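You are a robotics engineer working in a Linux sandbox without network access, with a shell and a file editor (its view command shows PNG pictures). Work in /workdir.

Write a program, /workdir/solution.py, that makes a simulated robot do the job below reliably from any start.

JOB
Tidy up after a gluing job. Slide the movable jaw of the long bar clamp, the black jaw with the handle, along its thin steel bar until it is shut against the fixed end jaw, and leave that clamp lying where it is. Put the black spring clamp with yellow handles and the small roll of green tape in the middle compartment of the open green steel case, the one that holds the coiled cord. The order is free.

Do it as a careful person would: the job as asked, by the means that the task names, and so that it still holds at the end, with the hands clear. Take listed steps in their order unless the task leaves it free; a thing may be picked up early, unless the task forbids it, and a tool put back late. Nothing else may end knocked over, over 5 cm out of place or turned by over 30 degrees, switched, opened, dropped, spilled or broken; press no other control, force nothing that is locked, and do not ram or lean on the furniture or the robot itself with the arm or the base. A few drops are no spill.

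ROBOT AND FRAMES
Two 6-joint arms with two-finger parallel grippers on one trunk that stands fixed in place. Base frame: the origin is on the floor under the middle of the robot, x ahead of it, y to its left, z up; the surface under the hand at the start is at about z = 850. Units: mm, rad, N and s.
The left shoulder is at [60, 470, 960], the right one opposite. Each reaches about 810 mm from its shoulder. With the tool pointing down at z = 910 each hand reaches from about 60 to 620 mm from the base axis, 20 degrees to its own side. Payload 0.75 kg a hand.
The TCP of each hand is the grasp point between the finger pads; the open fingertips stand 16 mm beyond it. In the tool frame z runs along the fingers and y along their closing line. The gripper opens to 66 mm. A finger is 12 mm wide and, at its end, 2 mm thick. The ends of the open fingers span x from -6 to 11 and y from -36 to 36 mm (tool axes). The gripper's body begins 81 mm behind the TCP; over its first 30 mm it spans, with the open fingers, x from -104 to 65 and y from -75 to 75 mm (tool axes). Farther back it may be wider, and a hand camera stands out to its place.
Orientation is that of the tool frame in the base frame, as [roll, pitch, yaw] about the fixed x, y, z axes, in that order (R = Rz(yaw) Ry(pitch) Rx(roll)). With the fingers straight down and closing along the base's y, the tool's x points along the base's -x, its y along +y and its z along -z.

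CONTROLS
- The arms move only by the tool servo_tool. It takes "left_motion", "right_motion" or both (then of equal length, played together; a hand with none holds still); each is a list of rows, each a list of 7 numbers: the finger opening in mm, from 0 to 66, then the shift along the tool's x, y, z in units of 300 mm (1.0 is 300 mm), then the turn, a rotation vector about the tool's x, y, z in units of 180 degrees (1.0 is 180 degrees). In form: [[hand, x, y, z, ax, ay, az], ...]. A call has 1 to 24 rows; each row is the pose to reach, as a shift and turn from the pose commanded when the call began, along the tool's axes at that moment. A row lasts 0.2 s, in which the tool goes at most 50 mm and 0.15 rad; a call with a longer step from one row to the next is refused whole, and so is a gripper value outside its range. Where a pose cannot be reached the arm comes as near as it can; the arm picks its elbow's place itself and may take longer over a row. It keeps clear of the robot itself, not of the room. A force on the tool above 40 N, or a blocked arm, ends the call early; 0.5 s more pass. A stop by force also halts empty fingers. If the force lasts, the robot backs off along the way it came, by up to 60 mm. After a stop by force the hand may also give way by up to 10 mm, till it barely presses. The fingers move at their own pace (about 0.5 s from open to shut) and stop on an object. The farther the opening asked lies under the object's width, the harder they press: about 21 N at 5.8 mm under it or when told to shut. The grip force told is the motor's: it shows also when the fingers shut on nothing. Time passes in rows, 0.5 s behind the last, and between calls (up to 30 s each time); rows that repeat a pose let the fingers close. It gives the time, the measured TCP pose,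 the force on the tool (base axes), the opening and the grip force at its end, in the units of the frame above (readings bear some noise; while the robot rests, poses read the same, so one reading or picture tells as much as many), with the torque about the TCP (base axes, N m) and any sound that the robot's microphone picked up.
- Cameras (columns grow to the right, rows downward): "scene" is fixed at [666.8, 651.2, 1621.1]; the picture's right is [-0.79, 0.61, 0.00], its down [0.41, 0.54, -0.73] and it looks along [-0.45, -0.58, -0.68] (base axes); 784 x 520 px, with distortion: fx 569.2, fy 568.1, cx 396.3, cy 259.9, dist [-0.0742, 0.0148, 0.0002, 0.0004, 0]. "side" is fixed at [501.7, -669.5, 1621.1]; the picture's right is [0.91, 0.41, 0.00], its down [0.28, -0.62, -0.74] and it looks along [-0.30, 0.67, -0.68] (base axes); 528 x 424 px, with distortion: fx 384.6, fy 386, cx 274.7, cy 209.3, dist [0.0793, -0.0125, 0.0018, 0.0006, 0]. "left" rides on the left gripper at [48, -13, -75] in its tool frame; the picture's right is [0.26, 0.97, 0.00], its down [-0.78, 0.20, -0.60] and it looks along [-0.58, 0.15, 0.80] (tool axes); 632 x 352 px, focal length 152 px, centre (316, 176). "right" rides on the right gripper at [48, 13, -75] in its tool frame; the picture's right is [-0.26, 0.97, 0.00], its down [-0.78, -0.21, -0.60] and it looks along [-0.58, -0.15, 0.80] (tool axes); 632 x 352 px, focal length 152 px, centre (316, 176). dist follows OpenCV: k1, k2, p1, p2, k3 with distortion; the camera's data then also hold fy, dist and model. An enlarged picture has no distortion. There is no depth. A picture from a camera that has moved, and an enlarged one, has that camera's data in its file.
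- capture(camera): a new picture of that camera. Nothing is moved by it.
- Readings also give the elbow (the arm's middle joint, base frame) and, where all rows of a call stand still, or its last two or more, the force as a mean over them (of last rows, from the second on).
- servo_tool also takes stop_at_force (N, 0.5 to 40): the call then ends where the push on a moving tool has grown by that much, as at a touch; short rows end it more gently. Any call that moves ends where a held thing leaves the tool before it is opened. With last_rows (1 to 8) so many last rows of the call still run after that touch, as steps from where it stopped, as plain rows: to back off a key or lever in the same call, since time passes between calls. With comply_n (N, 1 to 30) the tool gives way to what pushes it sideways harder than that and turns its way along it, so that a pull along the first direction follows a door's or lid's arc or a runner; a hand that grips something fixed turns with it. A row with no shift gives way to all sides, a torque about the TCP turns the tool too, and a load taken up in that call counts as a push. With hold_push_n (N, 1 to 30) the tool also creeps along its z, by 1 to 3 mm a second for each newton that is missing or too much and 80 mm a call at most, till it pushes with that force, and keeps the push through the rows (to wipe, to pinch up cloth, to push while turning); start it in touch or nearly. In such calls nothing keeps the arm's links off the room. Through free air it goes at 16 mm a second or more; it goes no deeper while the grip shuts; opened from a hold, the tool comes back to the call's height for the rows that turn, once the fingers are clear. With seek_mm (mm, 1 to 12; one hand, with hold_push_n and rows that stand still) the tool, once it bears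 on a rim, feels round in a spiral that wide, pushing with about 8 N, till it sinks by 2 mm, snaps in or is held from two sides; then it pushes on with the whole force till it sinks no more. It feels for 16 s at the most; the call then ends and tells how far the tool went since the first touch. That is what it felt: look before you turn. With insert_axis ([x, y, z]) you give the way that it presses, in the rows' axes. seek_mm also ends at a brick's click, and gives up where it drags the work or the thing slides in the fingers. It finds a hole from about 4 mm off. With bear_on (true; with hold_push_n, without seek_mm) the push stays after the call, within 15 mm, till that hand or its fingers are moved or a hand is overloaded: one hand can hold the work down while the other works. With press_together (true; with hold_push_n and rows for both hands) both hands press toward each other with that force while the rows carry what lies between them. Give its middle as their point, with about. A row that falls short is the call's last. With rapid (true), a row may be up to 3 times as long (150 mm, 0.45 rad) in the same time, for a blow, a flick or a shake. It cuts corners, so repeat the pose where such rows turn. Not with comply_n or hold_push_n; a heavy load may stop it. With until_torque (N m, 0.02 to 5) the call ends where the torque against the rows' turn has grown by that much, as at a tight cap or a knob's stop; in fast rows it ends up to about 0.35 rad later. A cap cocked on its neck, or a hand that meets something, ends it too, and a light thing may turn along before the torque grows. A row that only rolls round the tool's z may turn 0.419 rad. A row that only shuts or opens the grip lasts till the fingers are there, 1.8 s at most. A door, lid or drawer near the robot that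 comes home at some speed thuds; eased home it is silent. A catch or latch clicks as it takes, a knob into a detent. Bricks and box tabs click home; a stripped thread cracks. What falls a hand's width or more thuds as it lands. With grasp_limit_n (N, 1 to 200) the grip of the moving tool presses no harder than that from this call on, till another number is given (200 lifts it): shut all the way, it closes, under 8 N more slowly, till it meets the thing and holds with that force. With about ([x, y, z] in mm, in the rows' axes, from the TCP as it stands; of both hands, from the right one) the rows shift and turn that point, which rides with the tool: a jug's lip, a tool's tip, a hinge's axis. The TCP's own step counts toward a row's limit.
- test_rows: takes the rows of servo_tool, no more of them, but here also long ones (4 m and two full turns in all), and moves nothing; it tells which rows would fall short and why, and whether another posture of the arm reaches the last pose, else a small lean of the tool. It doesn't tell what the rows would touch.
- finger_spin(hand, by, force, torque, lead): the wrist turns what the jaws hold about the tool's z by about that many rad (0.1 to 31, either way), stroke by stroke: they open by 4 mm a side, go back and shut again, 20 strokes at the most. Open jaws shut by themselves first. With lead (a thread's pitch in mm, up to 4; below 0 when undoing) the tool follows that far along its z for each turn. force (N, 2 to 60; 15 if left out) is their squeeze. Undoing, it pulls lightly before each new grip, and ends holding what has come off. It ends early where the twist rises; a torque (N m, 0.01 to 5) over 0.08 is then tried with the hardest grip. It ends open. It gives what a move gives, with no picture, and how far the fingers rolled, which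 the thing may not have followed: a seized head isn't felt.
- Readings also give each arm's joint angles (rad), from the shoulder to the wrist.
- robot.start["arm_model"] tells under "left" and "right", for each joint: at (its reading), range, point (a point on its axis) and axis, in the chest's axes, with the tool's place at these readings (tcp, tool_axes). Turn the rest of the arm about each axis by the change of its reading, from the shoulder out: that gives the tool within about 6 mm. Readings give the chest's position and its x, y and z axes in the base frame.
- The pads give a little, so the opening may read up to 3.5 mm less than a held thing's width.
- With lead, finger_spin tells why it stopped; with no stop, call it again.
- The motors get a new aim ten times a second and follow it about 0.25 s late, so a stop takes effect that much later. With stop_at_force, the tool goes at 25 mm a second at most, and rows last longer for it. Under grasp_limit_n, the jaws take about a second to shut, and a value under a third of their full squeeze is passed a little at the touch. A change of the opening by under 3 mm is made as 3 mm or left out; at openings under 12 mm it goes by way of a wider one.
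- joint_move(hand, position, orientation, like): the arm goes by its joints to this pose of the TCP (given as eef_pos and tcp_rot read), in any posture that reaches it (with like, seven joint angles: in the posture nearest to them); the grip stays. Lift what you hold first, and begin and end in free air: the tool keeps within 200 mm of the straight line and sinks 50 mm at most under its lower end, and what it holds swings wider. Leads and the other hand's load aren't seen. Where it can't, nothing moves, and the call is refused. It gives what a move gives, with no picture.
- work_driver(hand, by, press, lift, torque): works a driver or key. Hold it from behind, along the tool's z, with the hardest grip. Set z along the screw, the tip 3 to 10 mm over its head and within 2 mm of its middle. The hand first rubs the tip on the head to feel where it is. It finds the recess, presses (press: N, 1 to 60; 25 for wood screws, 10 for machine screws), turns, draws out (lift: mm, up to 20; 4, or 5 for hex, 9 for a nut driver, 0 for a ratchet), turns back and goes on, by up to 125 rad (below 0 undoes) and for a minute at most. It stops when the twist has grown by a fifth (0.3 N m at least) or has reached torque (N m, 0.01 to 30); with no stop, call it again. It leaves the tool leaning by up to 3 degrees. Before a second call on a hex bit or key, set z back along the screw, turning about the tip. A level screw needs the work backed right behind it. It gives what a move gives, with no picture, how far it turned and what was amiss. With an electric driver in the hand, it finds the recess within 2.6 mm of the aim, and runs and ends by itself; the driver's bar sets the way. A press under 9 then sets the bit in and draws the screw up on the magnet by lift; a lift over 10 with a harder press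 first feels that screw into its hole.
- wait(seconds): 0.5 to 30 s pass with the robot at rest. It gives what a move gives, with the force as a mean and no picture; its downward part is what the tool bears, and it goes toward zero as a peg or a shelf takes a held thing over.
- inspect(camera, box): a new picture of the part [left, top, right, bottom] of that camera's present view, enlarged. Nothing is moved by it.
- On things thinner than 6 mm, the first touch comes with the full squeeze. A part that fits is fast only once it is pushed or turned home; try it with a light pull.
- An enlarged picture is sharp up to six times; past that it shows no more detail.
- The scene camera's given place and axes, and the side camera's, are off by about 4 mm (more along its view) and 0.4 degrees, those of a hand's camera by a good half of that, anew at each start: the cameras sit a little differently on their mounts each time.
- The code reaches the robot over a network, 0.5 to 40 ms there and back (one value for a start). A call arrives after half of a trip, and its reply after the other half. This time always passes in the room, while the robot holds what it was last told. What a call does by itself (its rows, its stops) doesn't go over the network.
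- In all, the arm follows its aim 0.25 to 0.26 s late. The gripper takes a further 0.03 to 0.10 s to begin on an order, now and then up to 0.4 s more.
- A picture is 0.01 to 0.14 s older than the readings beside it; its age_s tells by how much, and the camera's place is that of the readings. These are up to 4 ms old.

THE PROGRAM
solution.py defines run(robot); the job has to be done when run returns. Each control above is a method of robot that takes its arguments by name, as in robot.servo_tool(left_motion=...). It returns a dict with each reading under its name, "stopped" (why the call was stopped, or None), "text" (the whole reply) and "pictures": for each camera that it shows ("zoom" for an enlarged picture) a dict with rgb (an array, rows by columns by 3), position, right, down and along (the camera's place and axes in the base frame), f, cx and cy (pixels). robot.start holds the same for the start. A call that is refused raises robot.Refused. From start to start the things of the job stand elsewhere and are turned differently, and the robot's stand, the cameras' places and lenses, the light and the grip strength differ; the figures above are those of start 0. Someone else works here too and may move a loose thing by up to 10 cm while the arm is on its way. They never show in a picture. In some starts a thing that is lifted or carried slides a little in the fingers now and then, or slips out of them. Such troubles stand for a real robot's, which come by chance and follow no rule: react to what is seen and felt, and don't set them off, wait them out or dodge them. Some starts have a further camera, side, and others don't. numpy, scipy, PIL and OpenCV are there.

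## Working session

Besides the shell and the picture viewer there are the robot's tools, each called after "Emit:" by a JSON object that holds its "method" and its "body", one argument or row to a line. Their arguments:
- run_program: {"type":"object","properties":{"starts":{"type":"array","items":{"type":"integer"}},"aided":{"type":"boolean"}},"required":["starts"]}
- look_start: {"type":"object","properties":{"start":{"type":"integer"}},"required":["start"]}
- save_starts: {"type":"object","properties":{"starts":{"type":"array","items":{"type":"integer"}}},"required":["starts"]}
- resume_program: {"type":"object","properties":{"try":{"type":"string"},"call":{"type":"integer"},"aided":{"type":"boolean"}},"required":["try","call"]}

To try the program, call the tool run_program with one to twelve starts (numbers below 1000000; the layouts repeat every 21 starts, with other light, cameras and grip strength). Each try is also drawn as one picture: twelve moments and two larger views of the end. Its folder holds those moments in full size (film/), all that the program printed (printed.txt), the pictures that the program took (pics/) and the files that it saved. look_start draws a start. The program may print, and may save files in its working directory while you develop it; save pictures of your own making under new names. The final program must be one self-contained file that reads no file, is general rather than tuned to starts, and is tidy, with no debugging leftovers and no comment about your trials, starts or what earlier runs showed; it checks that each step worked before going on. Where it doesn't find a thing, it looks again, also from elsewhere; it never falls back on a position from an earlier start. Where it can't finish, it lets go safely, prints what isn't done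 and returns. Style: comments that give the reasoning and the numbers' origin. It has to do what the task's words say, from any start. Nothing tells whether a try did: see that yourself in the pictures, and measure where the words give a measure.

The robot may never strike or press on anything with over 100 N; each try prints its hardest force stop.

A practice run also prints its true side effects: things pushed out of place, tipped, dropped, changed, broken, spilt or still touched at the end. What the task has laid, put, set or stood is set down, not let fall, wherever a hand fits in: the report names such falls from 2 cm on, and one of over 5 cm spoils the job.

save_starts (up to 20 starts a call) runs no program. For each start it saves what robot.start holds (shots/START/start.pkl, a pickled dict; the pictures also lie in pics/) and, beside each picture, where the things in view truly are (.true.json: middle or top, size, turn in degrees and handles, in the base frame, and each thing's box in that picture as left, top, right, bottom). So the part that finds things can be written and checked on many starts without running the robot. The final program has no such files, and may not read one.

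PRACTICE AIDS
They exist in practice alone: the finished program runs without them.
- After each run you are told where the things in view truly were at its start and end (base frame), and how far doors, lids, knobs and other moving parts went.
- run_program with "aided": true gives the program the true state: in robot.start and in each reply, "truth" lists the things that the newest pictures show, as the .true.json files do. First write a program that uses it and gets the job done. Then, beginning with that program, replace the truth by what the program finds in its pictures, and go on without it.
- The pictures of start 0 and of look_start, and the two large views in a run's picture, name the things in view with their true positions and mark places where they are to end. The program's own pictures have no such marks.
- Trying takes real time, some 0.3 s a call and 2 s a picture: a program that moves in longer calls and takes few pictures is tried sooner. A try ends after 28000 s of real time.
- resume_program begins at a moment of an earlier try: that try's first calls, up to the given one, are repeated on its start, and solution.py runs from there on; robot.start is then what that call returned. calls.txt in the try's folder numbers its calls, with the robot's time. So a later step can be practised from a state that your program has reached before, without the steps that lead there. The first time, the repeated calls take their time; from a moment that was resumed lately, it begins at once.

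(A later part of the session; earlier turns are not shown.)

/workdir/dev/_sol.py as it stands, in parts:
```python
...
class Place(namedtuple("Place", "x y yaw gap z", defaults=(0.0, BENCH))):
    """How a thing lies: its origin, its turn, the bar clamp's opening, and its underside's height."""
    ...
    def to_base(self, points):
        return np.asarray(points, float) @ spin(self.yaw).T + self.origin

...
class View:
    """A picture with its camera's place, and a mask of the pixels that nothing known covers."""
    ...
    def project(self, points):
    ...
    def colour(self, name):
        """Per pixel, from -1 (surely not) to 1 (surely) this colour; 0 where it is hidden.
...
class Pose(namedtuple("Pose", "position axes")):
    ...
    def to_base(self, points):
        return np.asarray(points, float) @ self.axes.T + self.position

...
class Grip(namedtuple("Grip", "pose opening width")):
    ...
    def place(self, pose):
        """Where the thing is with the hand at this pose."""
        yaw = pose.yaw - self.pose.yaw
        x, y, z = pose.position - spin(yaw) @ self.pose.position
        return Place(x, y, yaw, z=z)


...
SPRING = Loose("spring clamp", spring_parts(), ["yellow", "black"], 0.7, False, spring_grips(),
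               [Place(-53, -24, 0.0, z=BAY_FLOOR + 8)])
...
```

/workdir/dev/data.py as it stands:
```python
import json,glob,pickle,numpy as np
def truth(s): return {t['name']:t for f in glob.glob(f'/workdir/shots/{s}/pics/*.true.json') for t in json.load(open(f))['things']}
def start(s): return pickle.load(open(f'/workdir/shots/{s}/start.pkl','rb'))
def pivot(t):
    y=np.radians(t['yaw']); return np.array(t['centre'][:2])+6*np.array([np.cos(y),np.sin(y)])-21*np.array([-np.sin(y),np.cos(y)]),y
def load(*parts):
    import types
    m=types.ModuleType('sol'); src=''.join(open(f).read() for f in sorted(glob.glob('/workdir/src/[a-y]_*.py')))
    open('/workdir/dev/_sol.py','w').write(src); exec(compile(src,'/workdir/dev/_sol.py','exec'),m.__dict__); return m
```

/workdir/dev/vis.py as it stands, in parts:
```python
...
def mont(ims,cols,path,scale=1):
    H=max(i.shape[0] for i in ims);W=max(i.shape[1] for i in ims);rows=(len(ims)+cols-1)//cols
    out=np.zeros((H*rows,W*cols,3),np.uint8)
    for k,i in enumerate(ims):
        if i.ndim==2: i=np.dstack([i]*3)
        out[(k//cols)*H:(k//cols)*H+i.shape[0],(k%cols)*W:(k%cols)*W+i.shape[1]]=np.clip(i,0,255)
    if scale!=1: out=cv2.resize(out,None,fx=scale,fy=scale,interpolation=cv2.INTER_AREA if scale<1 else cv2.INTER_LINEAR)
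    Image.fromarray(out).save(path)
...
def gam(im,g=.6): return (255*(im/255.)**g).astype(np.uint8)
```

```bash
cd /workdir; cat dev/ov.py; cat > dev/hv.py <<'E'
from data import *; from vis import *
m=load(); np.set_printoptions(precision=1,suppress=True,linewidth=200)
def mkview(d):
    v=m.View(dict(rgb=d['rgb'],position=d['position'],right=d['axes'][0],down=d['axes'][1],along=d['axes'][2],f=d['focal'][0],cx=d['centre'][0]+.5,cy=d['centre'][1]+.5)); v.free=d['free'].astype(np.float32); return v
_c={}
def views(run):
    if run not in _c: _c[run]=pickle.load(open(f'/workdir/runs/{run}/views.pkl','rb'))
    return _c[run]
def hview(run,k): return mkview(views(run)[k])
def outline(v,parts,place,im=None,col=(255,0,255)):
    im=gam(v.rgb,.7).copy() if im is None else im
    for pts,c in parts:
        h=cv2.convexHull(np.round(np.clip(v.project(place.to_base(pts)),-3000,3000)).astype(np.int32)); cv2.polylines(im,[h],True,col if c!='black' else (0,255,255),1)
    return im
def cmap(v,c):
    x=v.colour(c); return np.dstack([np.clip(x,0,1)*255,np.clip(x,0,1)*255,np.clip(-x,0,1)*120]).astype(np.uint8)
def P(x,y,a=0,g=0,z=850): return m.Place(x,y,np.radians(a),g,z)
E
cat > dev/t1.py <<'E'
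from hv import *
ims=[]
for run,k,p in (('011_start2',6,P(517.5,91,297.4)),('011_start3',6,P(459,90.5,152)),('011_start5',5,P(602,106,310.7)),('011_start6',6,P(486.5,135.5,152))):
    v=hview(run,k); ims+=[outline(v,m.SPRING.parts,p),cmap(v,'yellow'),cmap(v,'black')]
mont(ims,3,'dev/tmp.png',.85)
E
python3 dev/t1.py
```

```text
import cv2,numpy as np
from vis import *
def overlay(S,v,parts,place,size=300,img=None,pad=1.25):
    outs=[v.project(place.to_base(p)) for p,_ in parts]; a=np.vstack(outs); c=(a.min(0)+a.max(0))/2; h=(a.max(0)-a.min(0)).max()/2*pad
    k=size/(2*h); M=np.array([[k,0,size/2-k*c[0]],[0,k,size/2-k*c[1]]])
    im=cv2.warpAffine(gam(v.rgb,.75) if img is None else img,M,(size,size),flags=cv2.INTER_CUBIC)
    for o,(p,n) in zip(outs,parts):
        q=cv2.convexHull(((o@M[:,:2].T+M[:,2])*16).astype(np.int32))
        cv2.polylines(im,[q],True,{'yellow':(255,0,255),'black':(0,255,255),'green':(255,0,0)}.get(n,(255,255,255)),1,cv2.LINE_AA,shift=4)
    return im
```

View /workdir/dev/tmp.png

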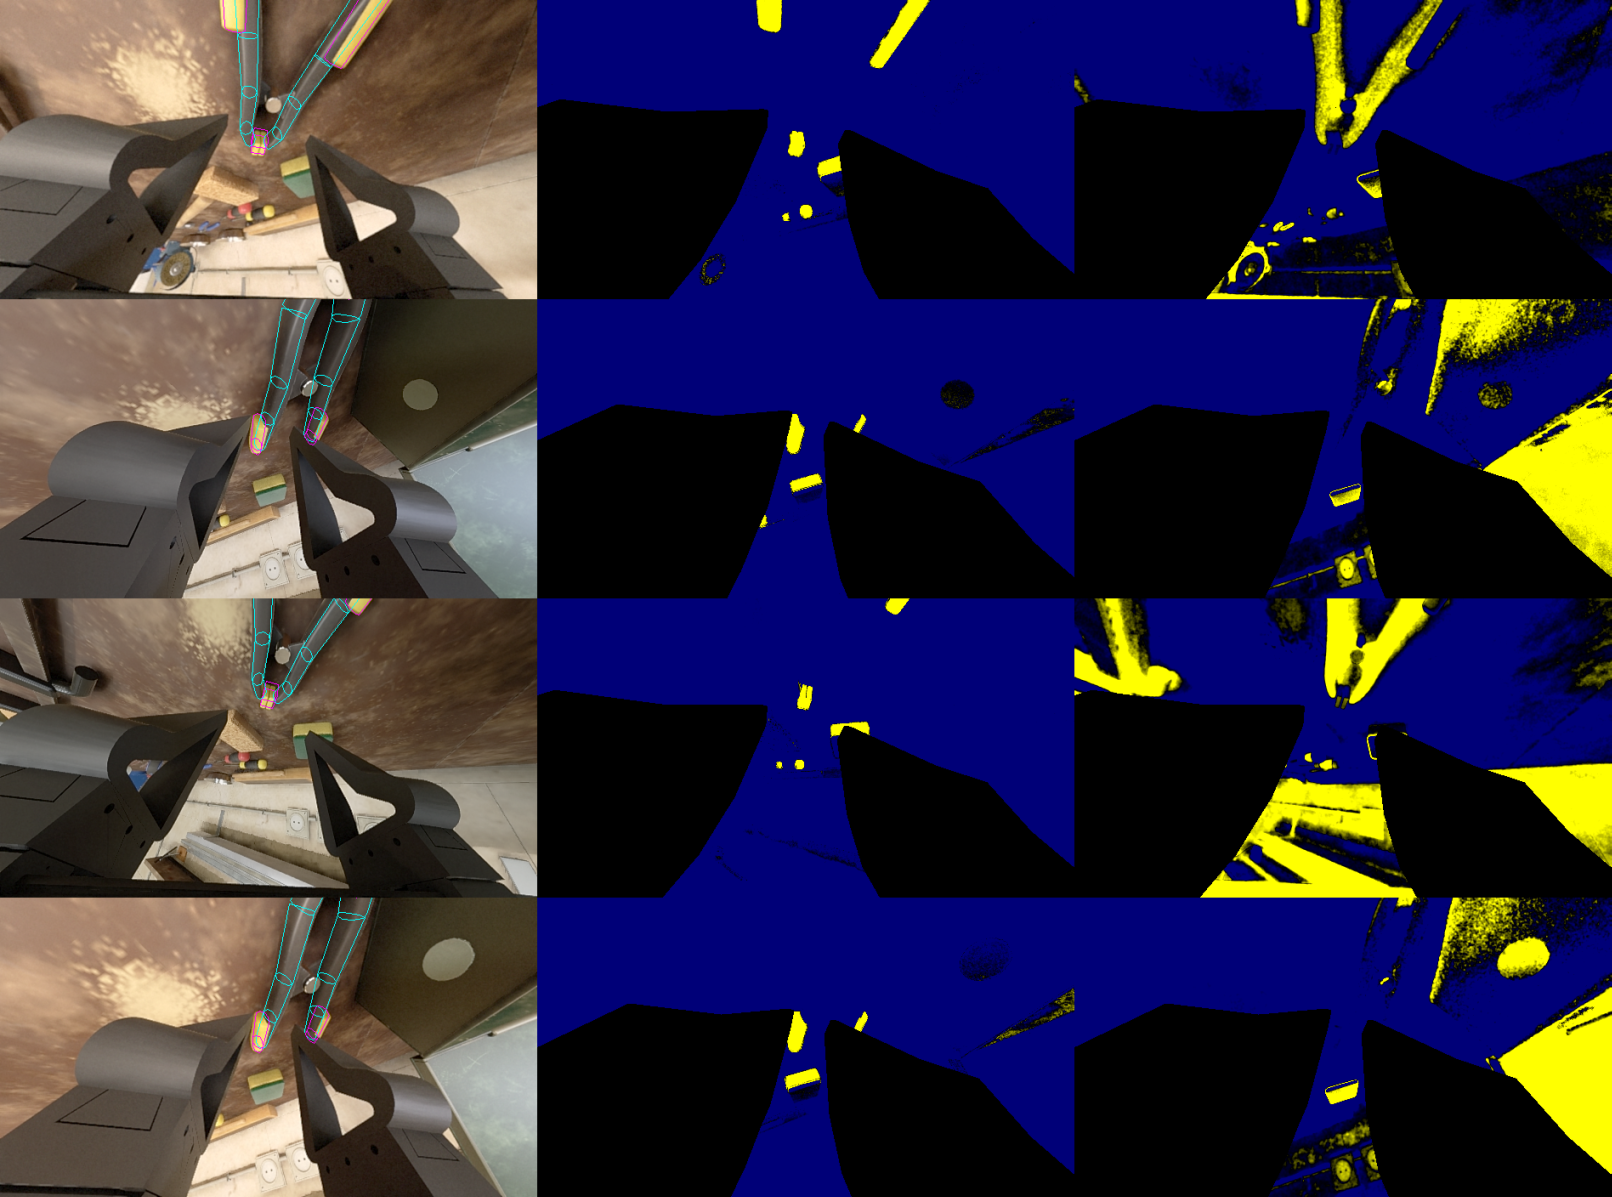

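```bash
cd /workdir; for s in 2 3 5 6 0 4; do echo == $s; grep  "look r\|find_clamp\|^  ! \(take\|measure\)" runs/011_start$s/log.txt | cut -c1-150 | tail -n +2 | head -14; done; grep -B6 "^grip l 66.0 ->" runs/011_start2/log.txt | cut -c1-230 | head -20
```

```text
== 2
  ! take the fingers didn't get hold as they should
look r #18 fix=True d [-0.   5.3  0.5] [ 2.1 -1.  -2.6] off [-0.   5.3  0.5] tw [ 2.1 -1.  -2.6]
  * find_clamp  -> S(P(348.2,-417.5,0.7d,g133.9,z850) m=1.06 sh=0.93) 1.1s
  ! take the fingers didn't get hold as they should
look r #20 fix=True d [-0.2  0.2 -0.4] [ 0.  -0.2 -0.1] off [-0.2  5.5  0. ] tw [ 2.1 -1.3 -2.7]
  * find_clamp  -> None 0.8s
  ! measure the bar clamp isn't where it was
  * find_clamp  -> S(P(346.4,-418.6,0.7d,g135.4,z850) m=1.08 sh=0.97) 1.2s
look r #21 fix=True d [0.3 0.2 0.6] [-0.2  0.2  0.1] off [0.1 5.7 0.6] tw [ 1.9 -1.1 -2.7]
  * find_clamp  -> None 0.9s
  ! measure the bar clamp isn't where it was
  * find_clamp  -> S(P(346.6,-418.5,0.8d,g135.3,z850) m=1.08 sh=0.97) 0.9s
look r #22 fix=True d [-0.7  0.1  0.1] [-0.1 -0.1  0. ] off [-0.6  5.8  0.7] tw [ 1.9 -1.1 -2.6]
  * find_clamp  -> None 0.9s
== 3
look r #44 fix=True d [2.1 0.6 2.8] [ 2.1 -0.2 -3.1] off [2.1 0.6 2.8] tw [ 2.1 -0.2 -3.1]
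  * find_clamp  -> S(P(346.7,-470.7,0.0d,g134.9,z850) m=1.16 sh=0.92) 0.7s
  ! take the fingers didn't get hold as they should
look r #46 fix=True d [0.2 0.6 0.3] [ 0.1 -0.1 -0.2] off [2.3 1.2 3. ] tw [ 2.2 -0.2 -3.2]
  * find_clamp  -> S(P(346.5,-470.9,-0.0d,g133.6,z850) m=1.11 sh=0.91) 0.8s
look r #48 fix=True d [-0.8 -0.1 -0.3] [-0.1 -0.1  0.1] off [1.5 1.1 2.7] tw [ 2.1 -0.3 -3.1]
  * find_clamp  -> None 0.4s
  ! measure the bar clamp isn't where it was
  ! measure the left hand was stopped (stopped in row 2 (left hand): the force on the tool passed its limit at 40 N (the readings are from after the s
  * find_clamp  -> S(P(347.3,-472.8,-0.1d,g137.2,z850) m=1.09 sh=1.00) 1.1s
look r #49 fix=True d [ 0.  -0.1 -0.1] [-0.   0.2  0. ] off [1.5 1.  2.6] tw [ 2.  -0.1 -3.1]
  * find_clamp  -> S(P(346.7,-472.0,-0.2d,g135.2,z850) m=1.13 sh=0.91) 1.0s
  ! take the fingers didn't get hold as they should
look r #51 fix=True d [ 0.6 -0.   0.3] [ 0. -0.  0.] off [2.1 0.9 2.9] tw [ 2.  -0.1 -3.1]
== 5
  * find_clamp  -> S(P(452.4,-370.0,0.1d,g137.1,z850) m=1.19 sh=1.00) 1.4s
look r #31 fix=True d [11.5 -1.   1.7] [-4.8 -4.   5.6] off [11.5 -1.   1.7] tw [-4.8 -4.   5.6]
  * find_clamp  -> None 0.5s
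  ! measure the bar clamp isn't where it was
  * find_clamp  -> S(P(452.2,-372.7,0.2d,g136.2,z850) m=0.94 sh=0.80) 1.4s
look r #32 fix=True d [-0.8 -0.6 -1.9] [-0.1 -0.   0. ] off [10.7 -1.6 -0.3] tw [-4.9 -4.1  5.6]
  * find_clamp  -> None 0.7s
  ! measure the bar clamp isn't where it was
  * find_clamp  -> S(P(452.3,-372.7,0.2d,g136.2,z850) m=0.95 sh=0.80) 1.5s
look r #33 fix=True d [ 0.2 -0.4 -0. ] [ 0.   0.1 -0.1] off [10.9 -2.  -0.3] tw [-4.9 -4.   5.5]
  * find_clamp  -> None 0.5s
  ! measure the bar clamp isn't where it was
  * find_clamp  -> None 1.5s
  * find_clamp  -> S(P(452.1,-369.7,0.1d,g136.8,z850) m=1.17 sh=1.00) 0.8s
== 6
look r #43 fix=True d [12.1 -5.   1.9] [-1.8 -0.7  3. ] off [12.1 -5.   1.9] tw [-1.8 -0.7  3. ]
  * find_clamp  -> None 0.8s
  ! measure the bar clamp isn't where it was
  * find_clamp  -> S(P(353.1,-421.7,0.1d,g137.2,z850) m=1.19 sh=1.00) 1.5s
look r #44 fix=True d [-0.8 -0.1 -0.3] [ 0.1 -0.1  0.1] off [11.3 -5.1  1.7] tw [-1.7 -0.9  3. ]
  * find_clamp  -> None 0.5s
  ! measure the bar clamp isn't where it was
  * find_clamp  -> S(P(353.1,-421.7,0.1d,g137.2,z850) m=1.19 sh=1.00) 1.4s
look r #45 fix=True d [-0.3 -0.1 -0. ] [-0.  -0.1  0. ] off [11.  -5.2  1.6] tw [-1.7 -1.   3. ]
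  * find_clamp  -> None 1.0s
  ! measure the bar clamp isn't where it was
  * find_clamp  -> S(P(353.1,-421.7,0.2d,g137.1,z850) m=1.19 sh=1.00) 1.4s
look r #46 fix=True d [0.7 0.1 0. ] [-0.1  0.2 -0. ] off [11.7 -5.1  1.6] tw [-1.7 -0.8  3. ]
  * find_clamp  -> None 0.8s
== 0
look r #14 fix=True d [ 7.8 -6.4  3. ] [-1.1 -3.1  1.4] off [ 7.8 -6.4  3. ] tw [-1.1 -3.1  1.4]
  * find_clamp  -> S(P(352.1,-478.7,0.3d,g136.4,z850) m=1.05 sh=0.86) 0.8s
look r #16 fix=True d [ 0.4 -0.3 -0.5] [-0. -0. -0.] off [ 8.3 -6.7  2.5] tw [-1.1 -3.1  1.3]
  * find_clamp  -> S(P(350.9,-478.9,0.1d,g136.5,z850) m=1.11 sh=0.91) 0.8s
look r #17 fix=True d [-1.7  5.6 -1.3] [ 0.4 -0.1  0.5] off [ 6.6 -1.1  1.2] tw [ 0.5 -3.3  1.8]
look r #18 fix=True d [-0.1  0.4  0. ] [-0.  0. -0.] off [ 8.2 -6.2  2.5] tw [-1.1 -3.1  1.3]
  * find_clamp  -> S(P(351.9,-484.7,361.1d,g2.8,z850) m=1.15 sh=1.00) 1.1s
== 4
look r #5 fix=True d [-7.3 -4.4 -0.6] [-0.2 -0.6  1.3] off [-7.3 -4.4 -0.6] tw [-0.2 -0.6  1.3]
look r #6 fix=True d [ 0.3 -0.1  0.4] [ 0.   0.1 -0. ] off [-7.  -4.5 -0.2] tw [-0.2 -0.5  1.3]
look r #7 fix=True d [ 0.3 -0.1 -0.7] [-0.1  0.1  0.2] off [-6.6 -4.5 -0.8] tw [-0.2 -0.4  1.5]
look r #12 fix=True d [-0.9  3.   0.6] [ 0.6 -0.4 -0.3] off [-7.7 -1.5  0.1] tw [ 0.2 -0.7  1.2]
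  * find_clamp  -> S(P(384.8,-471.4,-0.3d,g132.3,z850) m=0.99 sh=0.92) 1.5s
look r #14 fix=True d [-0.1 -0.2 -0. ] [ 0.1 -0.   0.1] off [-7.8 -1.7  0.1] tw [ 0.2 -0.7  1.2]
  * find_clamp  -> S(P(386.2,-471.6,0.4d,g132.4,z850) m=1.02 sh=0.90) 0.8s
look r #15 fix=True d [ 0.6 -0.9 -0. ] [ 0.1  0.3 -0.1] off [-7.2 -2.7  0.1] tw [ 0.5 -0.3  1.1]
look r #16 fix=True d [-0.  -0.2 -0.1] [-0.  -0.  -0.1] off [-7.8 -2.   0.1] tw [ 0.2 -0.8  1.1]
  * find_clamp  -> S(P(388.4,-473.5,1.3d,g2.0,z850) m=1.12 sh=1.00) 1.8s
mv l t=71.0 by [ 0.  -1.6  9.6] to [[524.3  81.  906.9] yaw -63 lean [-15.3  -7.9]] err [-1.   0.2 -8.3] 1.0d F [ 22.3 -18.    0.2] w 65.9 q7 -0.42 st 580   
mv l t=71.7 by [ 1.  -0.2  8.3] to [[524.3  81.  906.9] yaw -63 lean [-15.3  -7.9]] err [-0.6 -0.3 -1.5] 0.1d F [ 26.2 -21.5   1.9] w 65.9 q7 -0.43 st 579   
look l #10 fix=True d [-0.2  0.3 -0.2] [-0.  -0.  -0.1] off [-3.   8.   4.9] tw [-4.9  2.1  0.8]
  * fit P(518.5,92.0,297.4d,g0.0,z850) -> S(P(518.5,92.0,297.4d,g0.0,z850) m=0.57 sh=0.39)
mv l t=74.0 by [  0.8   0.  -31.4] to [[524.3  81.  873.9] yaw -63 lean [-15.3  -7.9]] err [ 1.7 -1.6 17.5] 1.5d F [ 12.9 -11.2   3.3] w 65.9 q7 -0.43 st 574   
mv l t=75.1 by [ -1.7   1.6 -17.5] to [[524.3  81.  873.9] yaw -63 lean [-15.3  -7.9]] err [ 1.1 -2.3 18.1] 1.5d F [-17.3  14.   -4.4] w 65.9 q7 -0.44 st 574 stopped in row 2 (left hand): the force on the tool changed by as much a
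grip l 66.0 -> 65.9 0.0 [[526.   77.8 898.7] yaw -63 lean [-16.3  -8.8]]
```

```bash
cd /workdir && wc -l src/*.py && cat src/a_head.py src/b_see.py
```

```text
   92 src/a_head.py
  479 src/b_see.py
  258 src/c_hand.py
  142 src/d_plan.py
  439 src/e_job.py
   87 src/z_debug.py
 1497 total
"""Tidy up after a gluing job: stow the tape and the spring clamp, shut the bar clamp.

Seeing.  The scene camera's picture, laid flat on the bench, is the map in which everything is
measured.  A hand lies up to 6 degrees and some millimetres off its readings, so each picture from
a hand is matched to the mottled bench top in that map, which tells where the hand truly is.
Things are found by fitting their solid shapes to the colours in a picture.

Doing.  The left hand takes the tape by its wall and the spring clamp across its pivot and sets
them down in the case.  What lies too far out for an upright hand is first fetched nearer.  The
bar clamp slides on the bench more easily than its jaw does on the bar, so the left hand holds the
bar while the right hand pushes the jaw shut.

Units are mm, rad and N, in the base frame unless said otherwise.
"""
import contextlib
import functools
import itertools
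from collections import namedtuple

import cv2
import numpy as np
from scipy.optimize import least_squares
from scipy.spatial import ConvexHull
from scipy.spatial.transform import Rotation

BENCH = 850.0                            # height of the bench top
WORKSPACE = (150, 860, -760, 760)        # x and y limits of what the two arms can reach on it
UP = np.array([0.0, 0.0, 1.0])


class Trouble(Exception):
    """A step could not be carried out."""


# ---------------------------------------------------------------------------------- geometry

def turn(rotvec):
    return Rotation.from_rotvec(rotvec).as_matrix()


def rotvec(matrix):
    return Rotation.from_matrix(matrix).as_rotvec()


def spin(angle):
    c, s = np.cos(angle), np.sin(angle)
    return np.array([[c, -s, 0.0], [s, c, 0.0], [0.0, 0.0, 1.0]])


def wrap(angle):
    return (angle + np.pi) % (2 * np.pi) - np.pi


def heading(angle):
    return np.array([np.cos(angle), np.sin(angle), 0.0])


def length(vector):
    return float(np.linalg.norm(vector))


def box(x0, x1, y0, y1, z0, z1):
    return np.array(list(itertools.product((x0, x1), (y0, y1), (z0, z1))), float)


def disc(radius, *heights):
    angles = np.linspace(0, 2 * np.pi, 24, endpoint=False)
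    return np.array([radius * heading(a) + z * UP for z in heights for a in angles])


def rod(start, end, width, z0, z1):
    """A lying rod of oval section between two points (x, y)."""
    along = np.subtract(end, start)
    across = heading(np.arctan2(along[1], along[0]) + np.pi / 2)
    angles = np.linspace(0, 2 * np.pi, 8, endpoint=False)
    return np.array([np.append(p, (z0 + z1) / 2) + width / 2 * np.cos(a) * across
                     + (z1 - z0) / 2 * np.sin(a) * UP for p in (start, end) for a in angles])


class Place(namedtuple("Place", "x y yaw gap z", defaults=(0.0, BENCH))):
    """How a thing lies: its origin, its turn, the bar clamp's opening, and its underside's height."""

    @property
    def origin(self):
        return np.array([self.x, self.y, self.z])

    def to_base(self, points):
        return np.asarray(points, float) @ spin(self.yaw).T + self.origin

    def to_local(self, points):
        return (np.asarray(points, float) - self.origin) @ spin(self.yaw)


# ---------------------------------------------------------------------------------- pictures

def flat_grid(region, z, step):
    x, y = np.meshgrid(np.arange(region[0], region[1], step), np.arange(region[2], region[3], step),
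                       indexing="ij")
    return np.dstack([x, y, np.full(x.shape, z)]).astype(float)


def around(point, radius):
    """The part of the workspace within a square about a point."""
    return (int(np.clip(point[0] - radius, WORKSPACE[0], WORKSPACE[1] - 100)),
            int(np.clip(point[0] + radius, WORKSPACE[0] + 100, WORKSPACE[1])),
            int(np.clip(point[1] - radius, WORKSPACE[2], WORKSPACE[3] - 100)),
            int(np.clip(point[1] + radius, WORKSPACE[2] + 100, WORKSPACE[3])))


def sample(image, pixels):
    """The image's values at a two-dimensional array of pixels; 0 outside it."""
    pixels = pixels.astype(np.float32)
    return cv2.remap(image, pixels[..., 0], pixels[..., 1], cv2.INTER_LINEAR)


def fill(canvas, pixels, value):
    """Paints the convex hull of some pixels, to a sixteenth of a pixel."""
    corners = np.round(np.clip(pixels, -3e4, 3e4) * 16).astype(np.int32)
    cv2.fillConvexPoly(canvas, cv2.convexHull(corners), value, shift=4)


def summit(values):
    return np.unravel_index(values.argmax(), values.shape)


class View:
    """A picture with its camera's place, and a mask of the pixels that nothing known covers."""

    def __init__(self, picture):
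        self.rgb = picture["rgb"]
        self.position = np.array(picture["position"], float)
        self.axes = np.array([picture[name] for name in ("right", "down", "along")], float)
        self.focal = np.array([picture["f"], picture.get("fy", picture["f"])])
        self.centre = np.array([picture["cx"], picture["cy"]]) - 0.5     # as an array index
        self.dist = picture.get("dist")
        self.free = np.ones(self.rgb.shape[:2], np.float32)
        self.log = np.log(self.rgb.astype(np.float32) + 8)      # the 8 tames the grain in the dark
        self._colours = {}

    def project(self, points):
        local = (np.asarray(points, float) - self.position) @ self.axes.T
        depth = np.maximum(local[..., 2], 1.0)
        x, y = local[..., 0] / depth, local[..., 1] / depth
        if self.dist is not None:
            k1, k2, p1, p2, k3 = self.dist
            r2 = np.minimum(x * x + y * y, 1.5)     # the lens model folds back far outside the picture
            gain = 1 + r2 * (k1 + r2 * (k2 + r2 * k3))
            x, y = (x * gain + 2 * p1 * x * y + p2 * (r2 + 2 * x * x),
                    y * gain + p1 * (r2 + 2 * y * y) + 2 * p2 * x * y)
        return np.stack([x, y], -1) * self.focal + self.centre

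    def shift(self, rotation, offset):
        """Turns the camera about its own place, and moves it."""
        self.axes = self.axes @ rotation.T
        self.position = self.position + offset

    def colour(self, name):
        """Per pixel, from -1 (surely not) to 1 (surely) this colour; 0 where it is hidden.

        Ratios of channels don't change with the brightness.  Each limit lies midway between the
        colour and its nearest rival, as the cameras render them.  In logs, green over red is 0.2
        to 0.55 on the tape, 0.1 to 0.45 on the lid and below -0.1 on the bench.  That plus green
        over blue is about 0.55 on yellow plastic and up to 0.25 on wood, cork and sawdust.
        """
        if name not in self._colours:
            red, green, blue = np.moveaxis(self.log, 2, 0)
            if name == "green":
                value = np.minimum(green - red - 0.06, green - blue - 0.08) / 0.1
            elif name == "yellow":
                value = np.minimum.reduce([(2 * green - red - blue - 0.33) / 0.12,
                                           (red - green + 0.12) / 0.08, (green - np.log(62)) / 0.25])
            elif name == "black":
                value = np.minimum((0.55 - self.redness()) / 0.25, (red - green + 0.2) / 0.08)
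            else:
                value = np.minimum(self.redness() - 0.5, 2.1 - self.redness()) / 0.25      # bare bench
            self._colours[name] = (np.clip(value, -1, 1) * self.free).astype(np.float32)
        return self._colours[name]

    def redness(self):
        """Red less green, in counts, as a share of the bench's: under 0.5 on black plastic, whether
        it mirrors the bench or gleams, and over 2 on wood and cork.  What is brighter than the
        bench's own sheen (1.7 times its median) is first dimmed to that."""
        pixels = self.project(flat_grid(WORKSPACE, BENCH, 8))
        seen = sample(self.rgb, pixels)[sample(self.free, pixels) > 0.99].astype(float)
        brown = seen[seen[:, 0] > 1.12 * seen[:, 1] + 1]
        usual = np.median(brown, axis=0) if len(brown) else (100, 78)
        red, green, _ = np.moveaxis(cv2.GaussianBlur(self.rgb.astype(np.float32), (0, 0), 0.7), 2, 0)
        return (red - green) / (usual[0] - usual[1]) / np.maximum(green / (1.7 * usual[1]), 1)

    def hide(self, solids):
        """Marks what these convex solids cover as unknown."""
        covered = np.zeros(self.free.shape, np.uint8)
        for points in solids:
            if ((points - self.position) @ self.axes[2]).max() > 1:
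                fill(covered, self.project(points), 1)
        self.free = self.free * (1 - cv2.dilate(covered, np.ones((5, 5), np.uint8)))
        self._colours = {}
        return self

    def contrast(self, pixels, across):
        """From 0 to 1, how strongly the picture changes from one side of each pixel to the other."""
        if "smooth" not in self._colours:
            self._colours["smooth"] = cv2.GaussianBlur(self.log, (0, 0), 0.8)
        smooth = self._colours["smooth"]
        step = sample(smooth, pixels + across) - sample(smooth, pixels - across)
        seen = np.minimum(sample(self.free, pixels + across), sample(self.free, pixels - across))
        return np.tanh(np.linalg.norm(step, axis=-1)) * (seen > 0.99)


class BenchMap:
    """The grain of the bench top at 1 px a mm, by which a hand's camera finds its own place."""

    PATCH = 18          # half the side of a matched patch: a few of the bench's blotches

    def __init__(self):
        self.grid = flat_grid(WORKSPACE, BENCH, 1.0)
        self.grain = np.zeros(self.grid.shape[:2], np.float32)
        self.focal = np.zeros(self.grid.shape[:2])      # of the sharpest view so far; 0 if unseen

    def add(self, view):
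        grain, seen = self.flatten(view, self.grid)
        better = (cv2.erode(seen.astype(np.uint8), np.ones((5, 5), np.uint8)) > 0) & (view.focal[0] >= self.focal)
        self.grain[better], self.focal[better] = grain[better], view.focal[0]

    @staticmethod
    def flatten(view, grid):
        """The details of 1 to 7 mm: shading and gloss, which differ between cameras, are coarser."""
        pixels = view.project(grid)
        sight = view.position - grid
        distance = np.linalg.norm(sight, axis=2)
        warm = sample(view.log[..., 0] - view.log[..., 1], pixels)
        seen = ((sample(view.free, pixels) > 0.99) & (cv2.blur(warm, (5, 5)) > 0.05)
                & (sight[..., 2] > 0.33 * distance) & (distance < 3.5 * view.focal[0]))
        grey, weight = sample(view.log.mean(2), pixels), seen.astype(np.float32)

        def blurred(sigma):
            return (cv2.GaussianBlur(grey * weight, (0, 0), sigma)
                    / np.maximum(cv2.GaussianBlur(weight, (0, 0), sigma), 1e-3))

        return np.tanh((blurred(1.2) - blurred(7)) / 0.08) * weight, seen

    def matches(self, view, reach):
        """Pairs of bench points: where the view puts a patch, and where the map has it."""
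        depth = (view.position[2] - BENCH) / max(-view.axes[2, 2], 0.7)
        x0, x1, y0, y1 = around(view.position + depth * view.axes[2], 380)
        window = np.s_[x0 - WORKSPACE[0]:x1 - WORKSPACE[0], y0 - WORKSPACE[2]:y1 - WORKSPACE[2]]
        grid, known, reference = self.grid[window], self.focal[window] > 0, self.grain[window]
        grain, seen = self.flatten(view, grid)
        half, rim = self.PATCH, self.PATCH + reach
        cover = cv2.blur((seen & known).astype(np.float32), (2 * half + 1, 2 * half + 1))
        spots = np.argwhere(cover[rim:-rim:10, rim:-rim:10] > 0.8) * 10 + rim
        pairs = []
        for i, j in spots[::1 + len(spots) // 350]:
            likeness = cv2.matchTemplate(reference[i - rim:i + rim + 1, j - rim:j + rim + 1],
                                         grain[i - half:i + half + 1, j - half:j + half + 1],
                                         cv2.TM_CCOEFF_NORMED)
            a, b = summit(likeness)
            if likeness[a, b] > 0.4 and 0 < min(a, b) and max(a, b) < 2 * reach:
                fine = [0.5 * (low - high) / (low - 2 * top + high - 1e-9)      # a parabola's tip
                        for low, top, high in (likeness[a - 1:a + 2, b], likeness[a, b - 1:b + 2])]
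                pairs.append([grid[i, j], grid[i, j] + [a - reach + fine[0], b - reach + fine[1], 0]])
        return np.array(pairs).reshape(-1, 2, 3)

    def align(self, view, angle_doubt, place_doubt):
        """Moves the view's camera to where it truly is.  Returns the turn and shift, or None.

        The doubts are how far it may be off; they hold it where the bench says too little.
        """
        start = view.position, view.axes
        change = np.zeros(6)
        first_reach = int(np.clip(2 * place_doubt + 1.6 * angle_doubt * (start[0][2] - BENCH), 14, 45))
        for reach, slack in ((first_reach, 3.5), (8, 1.8), (4, 1.2)):
            pairs = self.matches(view, reach)
            if len(pairs) >= 20:
                _, agree = cv2.findHomography(pairs[:, 0, :2], pairs[:, 1, :2], cv2.RANSAC, slack)
                pairs = pairs[agree.ravel() > 0]
            if len(pairs) < 20:
                break
            rays = (pairs[:, 0] - view.position) @ turn(change[:3])

            def misfit(trial):
                sight, eye = rays @ turn(trial[:3]).T, start[0] + trial[3:]
                miss = eye + sight * (BENCH - eye[2]) / sight[:, 2:] - pairs[:, 1]
                # Neighbouring patches overlap and err alike, so each counts for a third only.
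                return np.r_[miss[:, :2].ravel() / 3, trial[:3] / angle_doubt, trial[3:] / place_doubt]

            change = least_squares(misfit, change, loss="soft_l1", x_scale=[0.01] * 3 + [1] * 3).x
            view.position, view.axes = start
            view.shift(turn(change[:3]), change[3:])
        else:
            if length(change[:3]) < 0.2 and length(change[3:]) < 30:
                return turn(change[:3]), change[3:]
        view.position, view.axes = start
        return None


# ------------------------------------------------------------------------------------ things
# Each thing is a list of convex parts (corner points, colour), measured from enlarged pictures.

def tape_parts():
    """62 mm across and 19 high; the green begins outside the card core, 19 mm from the axis."""
    return [(disc(31, 0, 19), "green"), (disc(19, 19), None)]


def spring_parts():
    """Origin at the pivot, x toward the nose; yellow are the nose's pads and the two handles."""
    parts = [(box(u, u + 11, -8, 8, 2, 22), "yellow") for u in (47, 58)]
    for side in (-1, 1):
        bends = [(58, 11 * side), (40, 18.5 * side), (0, 21 * side), (-36, 28 * side), (-74, 35 * side)]
        parts += [(rod(a, b, 13, 1, 23), "black") for a, b in zip(bends, bends[1:])]
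        grip = [(-37, 36 * side), (-74, 39 * side), (-82, 39 * side)]
        parts += [(rod(a, b, 12, 1, 23), "yellow") for a, b in zip(grip, grip[1:])]
    return parts


# The bar clamp: origin where the bar's middle line leaves the fixed jaw, y along the bar, both jaws
# reaching out toward -x.  The gap is the way that the movable jaw's pad has still to go.
JAW_BACK, JAW_TOP = 38, 27          # from the pad's face to the movable jaw's back; the jaws' height
BAR_END, BAR_WIDTH, BAR_TOP = 400, 19, 17


def jaw_outlines(gap):
    return (-82, 10, -27, 0), (-75, 16, gap + 9, gap + JAW_BACK)


def clamp_parts(gap):
    """The fixed jaw, the movable jaw and the two lengths of its handle."""
    handle = [(17, gap + 29), (34, gap + 46), (39, gap + 112)]
    return ([(box(*outline, 0, JAW_TOP), "black") for outline in jaw_outlines(gap)]
            + [(rod(a, b, 15, 6, 22), "black") for a, b in zip(handle, handle[1:])])


def clamp_edges(gap):
    """The long edges of the bar, in halves, and the rims of the jaws' top faces."""
    edges = [((x, y, BAR_TOP), (x, y + BAR_END / 2, BAR_TOP))
             for x in (-BAR_WIDTH / 2, BAR_WIDTH / 2) for y in (0, BAR_END / 2)]
    for x0, x1, y0, y1 in np.add(jaw_outlines(gap), (1, -1, 1, -1)):      # they are rounded off
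        corners = [(x, y, JAW_TOP) for x, y in ((x0, y0), (x1, y0), (x1, y1), (x0, y1))]
        edges += zip(corners, corners[1:] + corners[:1])
    return edges


def draw(view, parts, place, colours, margin=0):
    """Draws a thing as the view would show it, each colour as its number from 1 on.  Returns the
    window of the picture around it, the drawing in that window, and the share of it that fits in."""
    solids = [place.to_base(points) for points, _ in parts]
    outlines = [view.project(points) for points in solids]
    size = np.array(view.free.shape[::-1])
    every = np.vstack(outlines)
    low = np.clip(np.floor(every.min(0)) - margin, -size, 2 * size).astype(int)
    high = np.clip(np.ceil(every.max(0)) + margin + 1, low + 1, 2 * size + 1).astype(int)
    canvas = np.zeros((high - low)[::-1], np.uint8)
    for k in np.argsort([-length(points.mean(0) - view.position) for points in solids]):
        colour = parts[k][1]
        fill(canvas, outlines[k] - low, colours.index(colour) + 1 if colour in colours else 0)
    (u0, v0), (u1, v1) = np.clip(low, 0, size), np.clip(high, 0, size)
    drawing = canvas[max(v0 - low[1], 0):, max(u0 - low[0], 0):][:v1 - v0, :u1 - u0]
    return np.s_[v0:v1, u0:u1], drawing, np.count_nonzero(drawing) / max(np.count_nonzero(canvas), 1)


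def evidence(view, parts, place, colour):
    """The sum, over the pixels that a thing's parts of one colour would cover, of how surely they have it."""
    window, drawing, _ = draw(view, parts, place, [colour])
    return view.colour(colour)[window][drawing > 0].sum()


Sighting = namedtuple("Sighting", "place match share")


def judge(view, parts, place, colours):
    """The match is 1 where a thing's outline is full of its colours and the 12 mm around have none
    of the first, and about 0 for anything else.  The share is how much of it is in sight."""
    margin = int(np.clip(12 * view.focal[0] / length(place.origin - view.position), 3, 60))
    window, drawing, share = draw(view, parts, place, colours, margin)
    inside = drawing == 1
    if not inside.any():
        return Sighting(place, 0.0, 0.0)
    free = view.free[window]

    def amount(colour, zone):
        return (view.colour(colour)[window][zone].sum() / max(free[zone].sum(), 1) + 1) / 2

    halo = (cv2.dilate(inside.astype(np.uint8), np.ones((2 * margin + 1,) * 2, np.uint8)) > 0) & ~inside
    match = min(amount(name, drawing == k + 1) for k, name in enumerate(colours)) - amount(colours[0], halo)
    return Sighting(place, match, share * free[inside].mean())


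def edge_contrast(view, edges, place):
    """The mean contrast along some straight edges of a thing at this place."""
    ends = np.array(edges, float)
    along = np.linspace(0.02, 0.98, 50)[None, :, None]
    pixels = view.project(place.to_base(ends[:, :1] + along * (ends[:, 1:] - ends[:, :1])))
    run = np.gradient(pixels, axis=1)
    across = run[..., ::-1] * [-1, 1] / np.maximum(np.linalg.norm(run, axis=2, keepdims=True), 1e-6)
    # An edge of steel shows as a bright line or as a step: either has a flank on one side.
    return float(np.mean([view.contrast(pixels + side * 0.8 * across, across) for side in (-1, 1)]))


def climb(score, place, steps):
    """Betters a place by trying each of its named fields up and down, in ever finer steps."""
    best = score(place)
    for scale in (1, 0.5, 0.25, 0.12):
        for _ in range(10):
            before = best
            for name, step in steps.items():
                for sign in (1, -1):
                    trial = place._replace(**{name: getattr(place, name) + sign * step * scale})
                    value = score(trial)
                    if value > best:
                        place, best = trial, value
                        break
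            if best == before:
                break
    return place


def stencil(parts, colour, yaw, step):
    """A filter for a flattened view: the mean over the parts of one colour, less that around them."""
    shapes = [points @ spin(yaw).T for points, name in parts if name == colour]
    holes = [points @ spin(yaw).T for points, name in parts if name is None]
    half = int((max(np.linalg.norm(p[:, :2], axis=1).max() for p in shapes) + 24) / step)
    body = np.zeros((2 * half + 1, 2 * half + 1), np.uint8)
    for value, group in ((1, shapes), (0, holes)):
        for points in group:
            fill(body, points[:, 1::-1] / step + half, value)
    distance = cv2.distanceTransform(1 - body, cv2.DIST_L2, 3) * step
    ring = (distance > 8) & (distance < 22)         # a slanting view smears a thing by some 8 mm
    return (body / body.sum() - ring / ring.sum()).astype(np.float32)


def respond(view, pixels, parts, colour, yaws, step):
    """For each yaw and each point of a flat grid, how much it looks as if these parts lay there."""
    flat = (sample(view.colour(colour), pixels) + sample(view.free, pixels)) / 2
    return np.array([cv2.filter2D(flat, -1, stencil(parts, colour, yaw, step), borderType=cv2.BORDER_CONSTANT)
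                     for yaw in yaws])


def best_guesses(responses, grid, yaws, count, apart):
    """The highest points of a stack of filter responses (one per yaw), well apart from each other."""
    top, guesses = responses.max(0), []
    for _ in range(count):
        i, j = summit(top)
        k = responses[:, i, j].argmax()
        guesses.append((top[i, j], Place(*grid[i, j, :2], yaws[k])))
        top[np.linalg.norm(grid - grid[i, j], axis=2) < apart] = -np.inf
    return guesses


def best_of(sightings, least_match, least_share):
    good = [s for s in sightings if s.match > least_match and s.share > least_share]
    return max(good, key=lambda s: s.match * s.share, default=None)


def fit_loose(view, thing, place):
    """Shadows pass for black, so only the bright colour tells just where the thing lies."""
    steps = {"x": 4, "y": 4} if thing.round else {"x": 4, "y": 4, "yaw": 0.06}
    place = climb(lambda trial: evidence(view, thing.parts, trial, thing.colours[0]), place, steps)
    return judge(view, thing.parts, place, thing.colours)


def find_loose(view, thing, region=WORKSPACE, z=BENCH):
    """Looks for the tape or the spring clamp lying flat at height z.  Returns a Sighting or None."""
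    step = 3.0
    grid = flat_grid(region, z + 16, step)
    pixels = view.project(grid)
    yaws = [0.0] if thing.round else np.radians(np.arange(0, 360, 6))
    responses = sum(respond(view, pixels, thing.parts, name, yaws, step) / (k + 1)
                    for k, name in enumerate(thing.colours))
    sightings = [fit_loose(view, thing, guess._replace(z=z))
                 for response, guess in best_guesses(responses, grid, yaws, 4, 30) if response > 0.2]
    return best_of(sightings, 0.55, thing.least_share)


def fit_clamp(view, place):
    """Its black brings the clamp within some millimetres, shadows and all; its edges do the rest."""
    place = climb(lambda trial: evidence(view, clamp_parts(trial.gap), trial, "black"), place,
                  {"x": 4, "y": 4, "yaw": 0.02, "gap": 4})
    bars = [Place(*place.to_base([aside, 0, 0])[:2], place.yaw + swing)
            for aside in np.arange(-12, 13, 1.5) for swing in np.radians(np.arange(-4, 4.1, 0.33))]
    yaw = max(bars, key=lambda bar: edge_contrast(view, clamp_edges(0)[:4], bar)).yaw
    place = climb(lambda trial: evidence(view, clamp_parts(trial.gap), trial, "black"),
                  place._replace(yaw=yaw), {"x": 2, "y": 2, "gap": 2})

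    def sharpness(trial):
        return edge_contrast(view, clamp_edges(trial.gap), trial)

    trials = [Place(*place.to_base([aside, fixed, 0])[:2], yaw, place.gap + movable - fixed)
              for aside, fixed, movable in itertools.product(np.arange(-8, 9, 2), repeat=3)]
    place = climb(sharpness, max(trials, key=sharpness), {"x": 1, "y": 1, "yaw": 0.005, "gap": 1})
    _, blackness, share = judge(view, clamp_parts(place.gap), place, ["black"])
    return Sighting(place, blackness + sharpness(place), share)


def find_clamp(view):
    """Looks for the bar clamp: first for the movable jaw with its handle and the bar through it,
    then along the bar for the fixed jaw.  It lies on bare bench, unlike the black things in cases."""
    step = 4.0
    grid = flat_grid(WORKSPACE, BENCH + 16, step)
    yaws = np.radians(np.arange(0, 360, 5))
    slider = clamp_parts(0.0)[1:] + [(box(-7, 7, -30, 150, 11, BAR_TOP), "black")]
    responses = respond(view, view.project(grid), slider, "black", yaws, step)
    sightings = []
    for _, guess in best_guesses(responses, grid, yaws, 10, 30):
        guess = climb(lambda trial: evidence(view, slider, trial, "black"), guess,
                      {"x": 4, "y": 4, "yaw": 0.04})
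        ends = [Place(*guess.to_base([0, -gap, 0])[:2], guess.yaw, gap) for gap in range(0, 330, 6)]
        end = best_of([judge(view, clamp_parts(0.0)[:1], place, ["black"]) for place in ends], 0.25, 0.6)
        if end:
            pixels = view.project(end.place.to_base(flat_grid((-60, 60, 0, BAR_END), 0, 6)))
            if sample(view.colour("black"), pixels).sum() < 0:
                sightings.append(fit_clamp(view, end.place))
    return best_of([s for s in sightings if s.place.gap > -10], 0.87, 0.8)


# The case: origin under its middle, x toward the hinge, y along it toward the charger.
CASE_X, CASE_Y, CASE_TOP = 143, 199, 93
LID_EDGE = np.array([CASE_X + 146, 0, CASE_TOP + 243])      # 284 mm deep, opened by 121 degrees
CASE_EDGES = ([((x, -CASE_Y, CASE_TOP), (x, CASE_Y, CASE_TOP)) for x in (-CASE_X, CASE_X)]
              + [((-CASE_X, y, CASE_TOP), (CASE_X, y, CASE_TOP)) for y in (-CASE_Y, CASE_Y)]
              + [((-100, -85, 64), (45, -85, 64)), ((63, -70, 62), (63, 85, 62))])     # dividers


def case_screens(place):
    """What of the case can hide things on the bench: its lid, and its walls from their height up."""
    lid = [[x, y, z] for x, _, z in ((CASE_X, 0, CASE_TOP), LID_EDGE) for y in (-CASE_Y, CASE_Y)]
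    return [place.to_base(box(-CASE_X, CASE_X, -CASE_Y, CASE_Y, 30, CASE_TOP)), place.to_base(lid)]


def case_colours(view, place):
    """How green its lid is, and how little of the bench's brown shows within its rim."""
    u, v = np.meshgrid(np.linspace(0.05, 0.95, 14), np.linspace(-0.95, 0.95, 20))
    hinge = np.array([CASE_X, 0, CASE_TOP])
    sideways = v[..., None] * [0, CASE_Y, 0]
    lid = view.project(place.to_base(hinge + u[..., None] * (LID_EDGE - hinge) + sideways))
    top = view.project(place.to_base(hinge - u[..., None] * [2 * CASE_X, 0, 0] + sideways))
    brown = np.clip((view.log[..., 0] - view.log[..., 1] - 0.12) / 0.06, 0, 1)
    return float(sample(view.colour("green"), lid).mean()), float(sample(brown, top).mean())


def find_case(view):
    """Looks for a rim of the case's size; the green lid tells it from other cases, and its back."""
    step = 4.0
    region = np.add(WORKSPACE, (-100, 0, -100, 100))
    grid = flat_grid(region, BENCH + CASE_TOP, step)
    pixels = view.project(grid)
    yaws = np.radians(np.arange(0, 180, 2))
    flanks = []
    for yaw in yaws:
        across = view.project(grid + heading(yaw)) - pixels
        across /= np.maximum(np.linalg.norm(across, axis=2, keepdims=True), 1e-6)
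        flanks.append(cv2.blur(view.contrast(pixels, across), (2, 2)))
    half, responses = int(np.hypot(CASE_X, CASE_Y) / step) + 2, []
    for k, yaw in enumerate(yaws):
        response = 0
        for edges, flank in ((CASE_EDGES[:2], flanks[k]), (CASE_EDGES[2:4], flanks[k - len(yaws) // 2])):
            lines = np.zeros((2 * half + 1, 2 * half + 1), np.float32)
            for edge in edges:
                fill(lines, (np.array(edge) @ spin(yaw).T)[:, 1::-1] / step + half, 1.0)
            response += cv2.filter2D(flank, -1, lines / lines.sum(), borderType=cv2.BORDER_CONSTANT)
        responses.append(response)

    def merit(place):
        green, brown = case_colours(view, place)
        return edge_contrast(view, CASE_EDGES, place) + 0.2 * green - 0.3 * brown

    guesses = [guess._replace(yaw=wrap(guess.yaw + flip)) for flip in (0, np.pi)
               for _, guess in best_guesses(np.array(responses), grid, yaws, 120, 14)]
    guesses = sorted(guesses, key=merit, reverse=True)[:12]
    steps = {"x": 4, "y": 4, "yaw": 0.02}
    place = max((climb(lambda trial: edge_contrast(view, CASE_EDGES, trial), g, steps) for g in guesses), key=merit)
    return best_of([Sighting(place, merit(place), 1.0)], 0.4, 0)
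```

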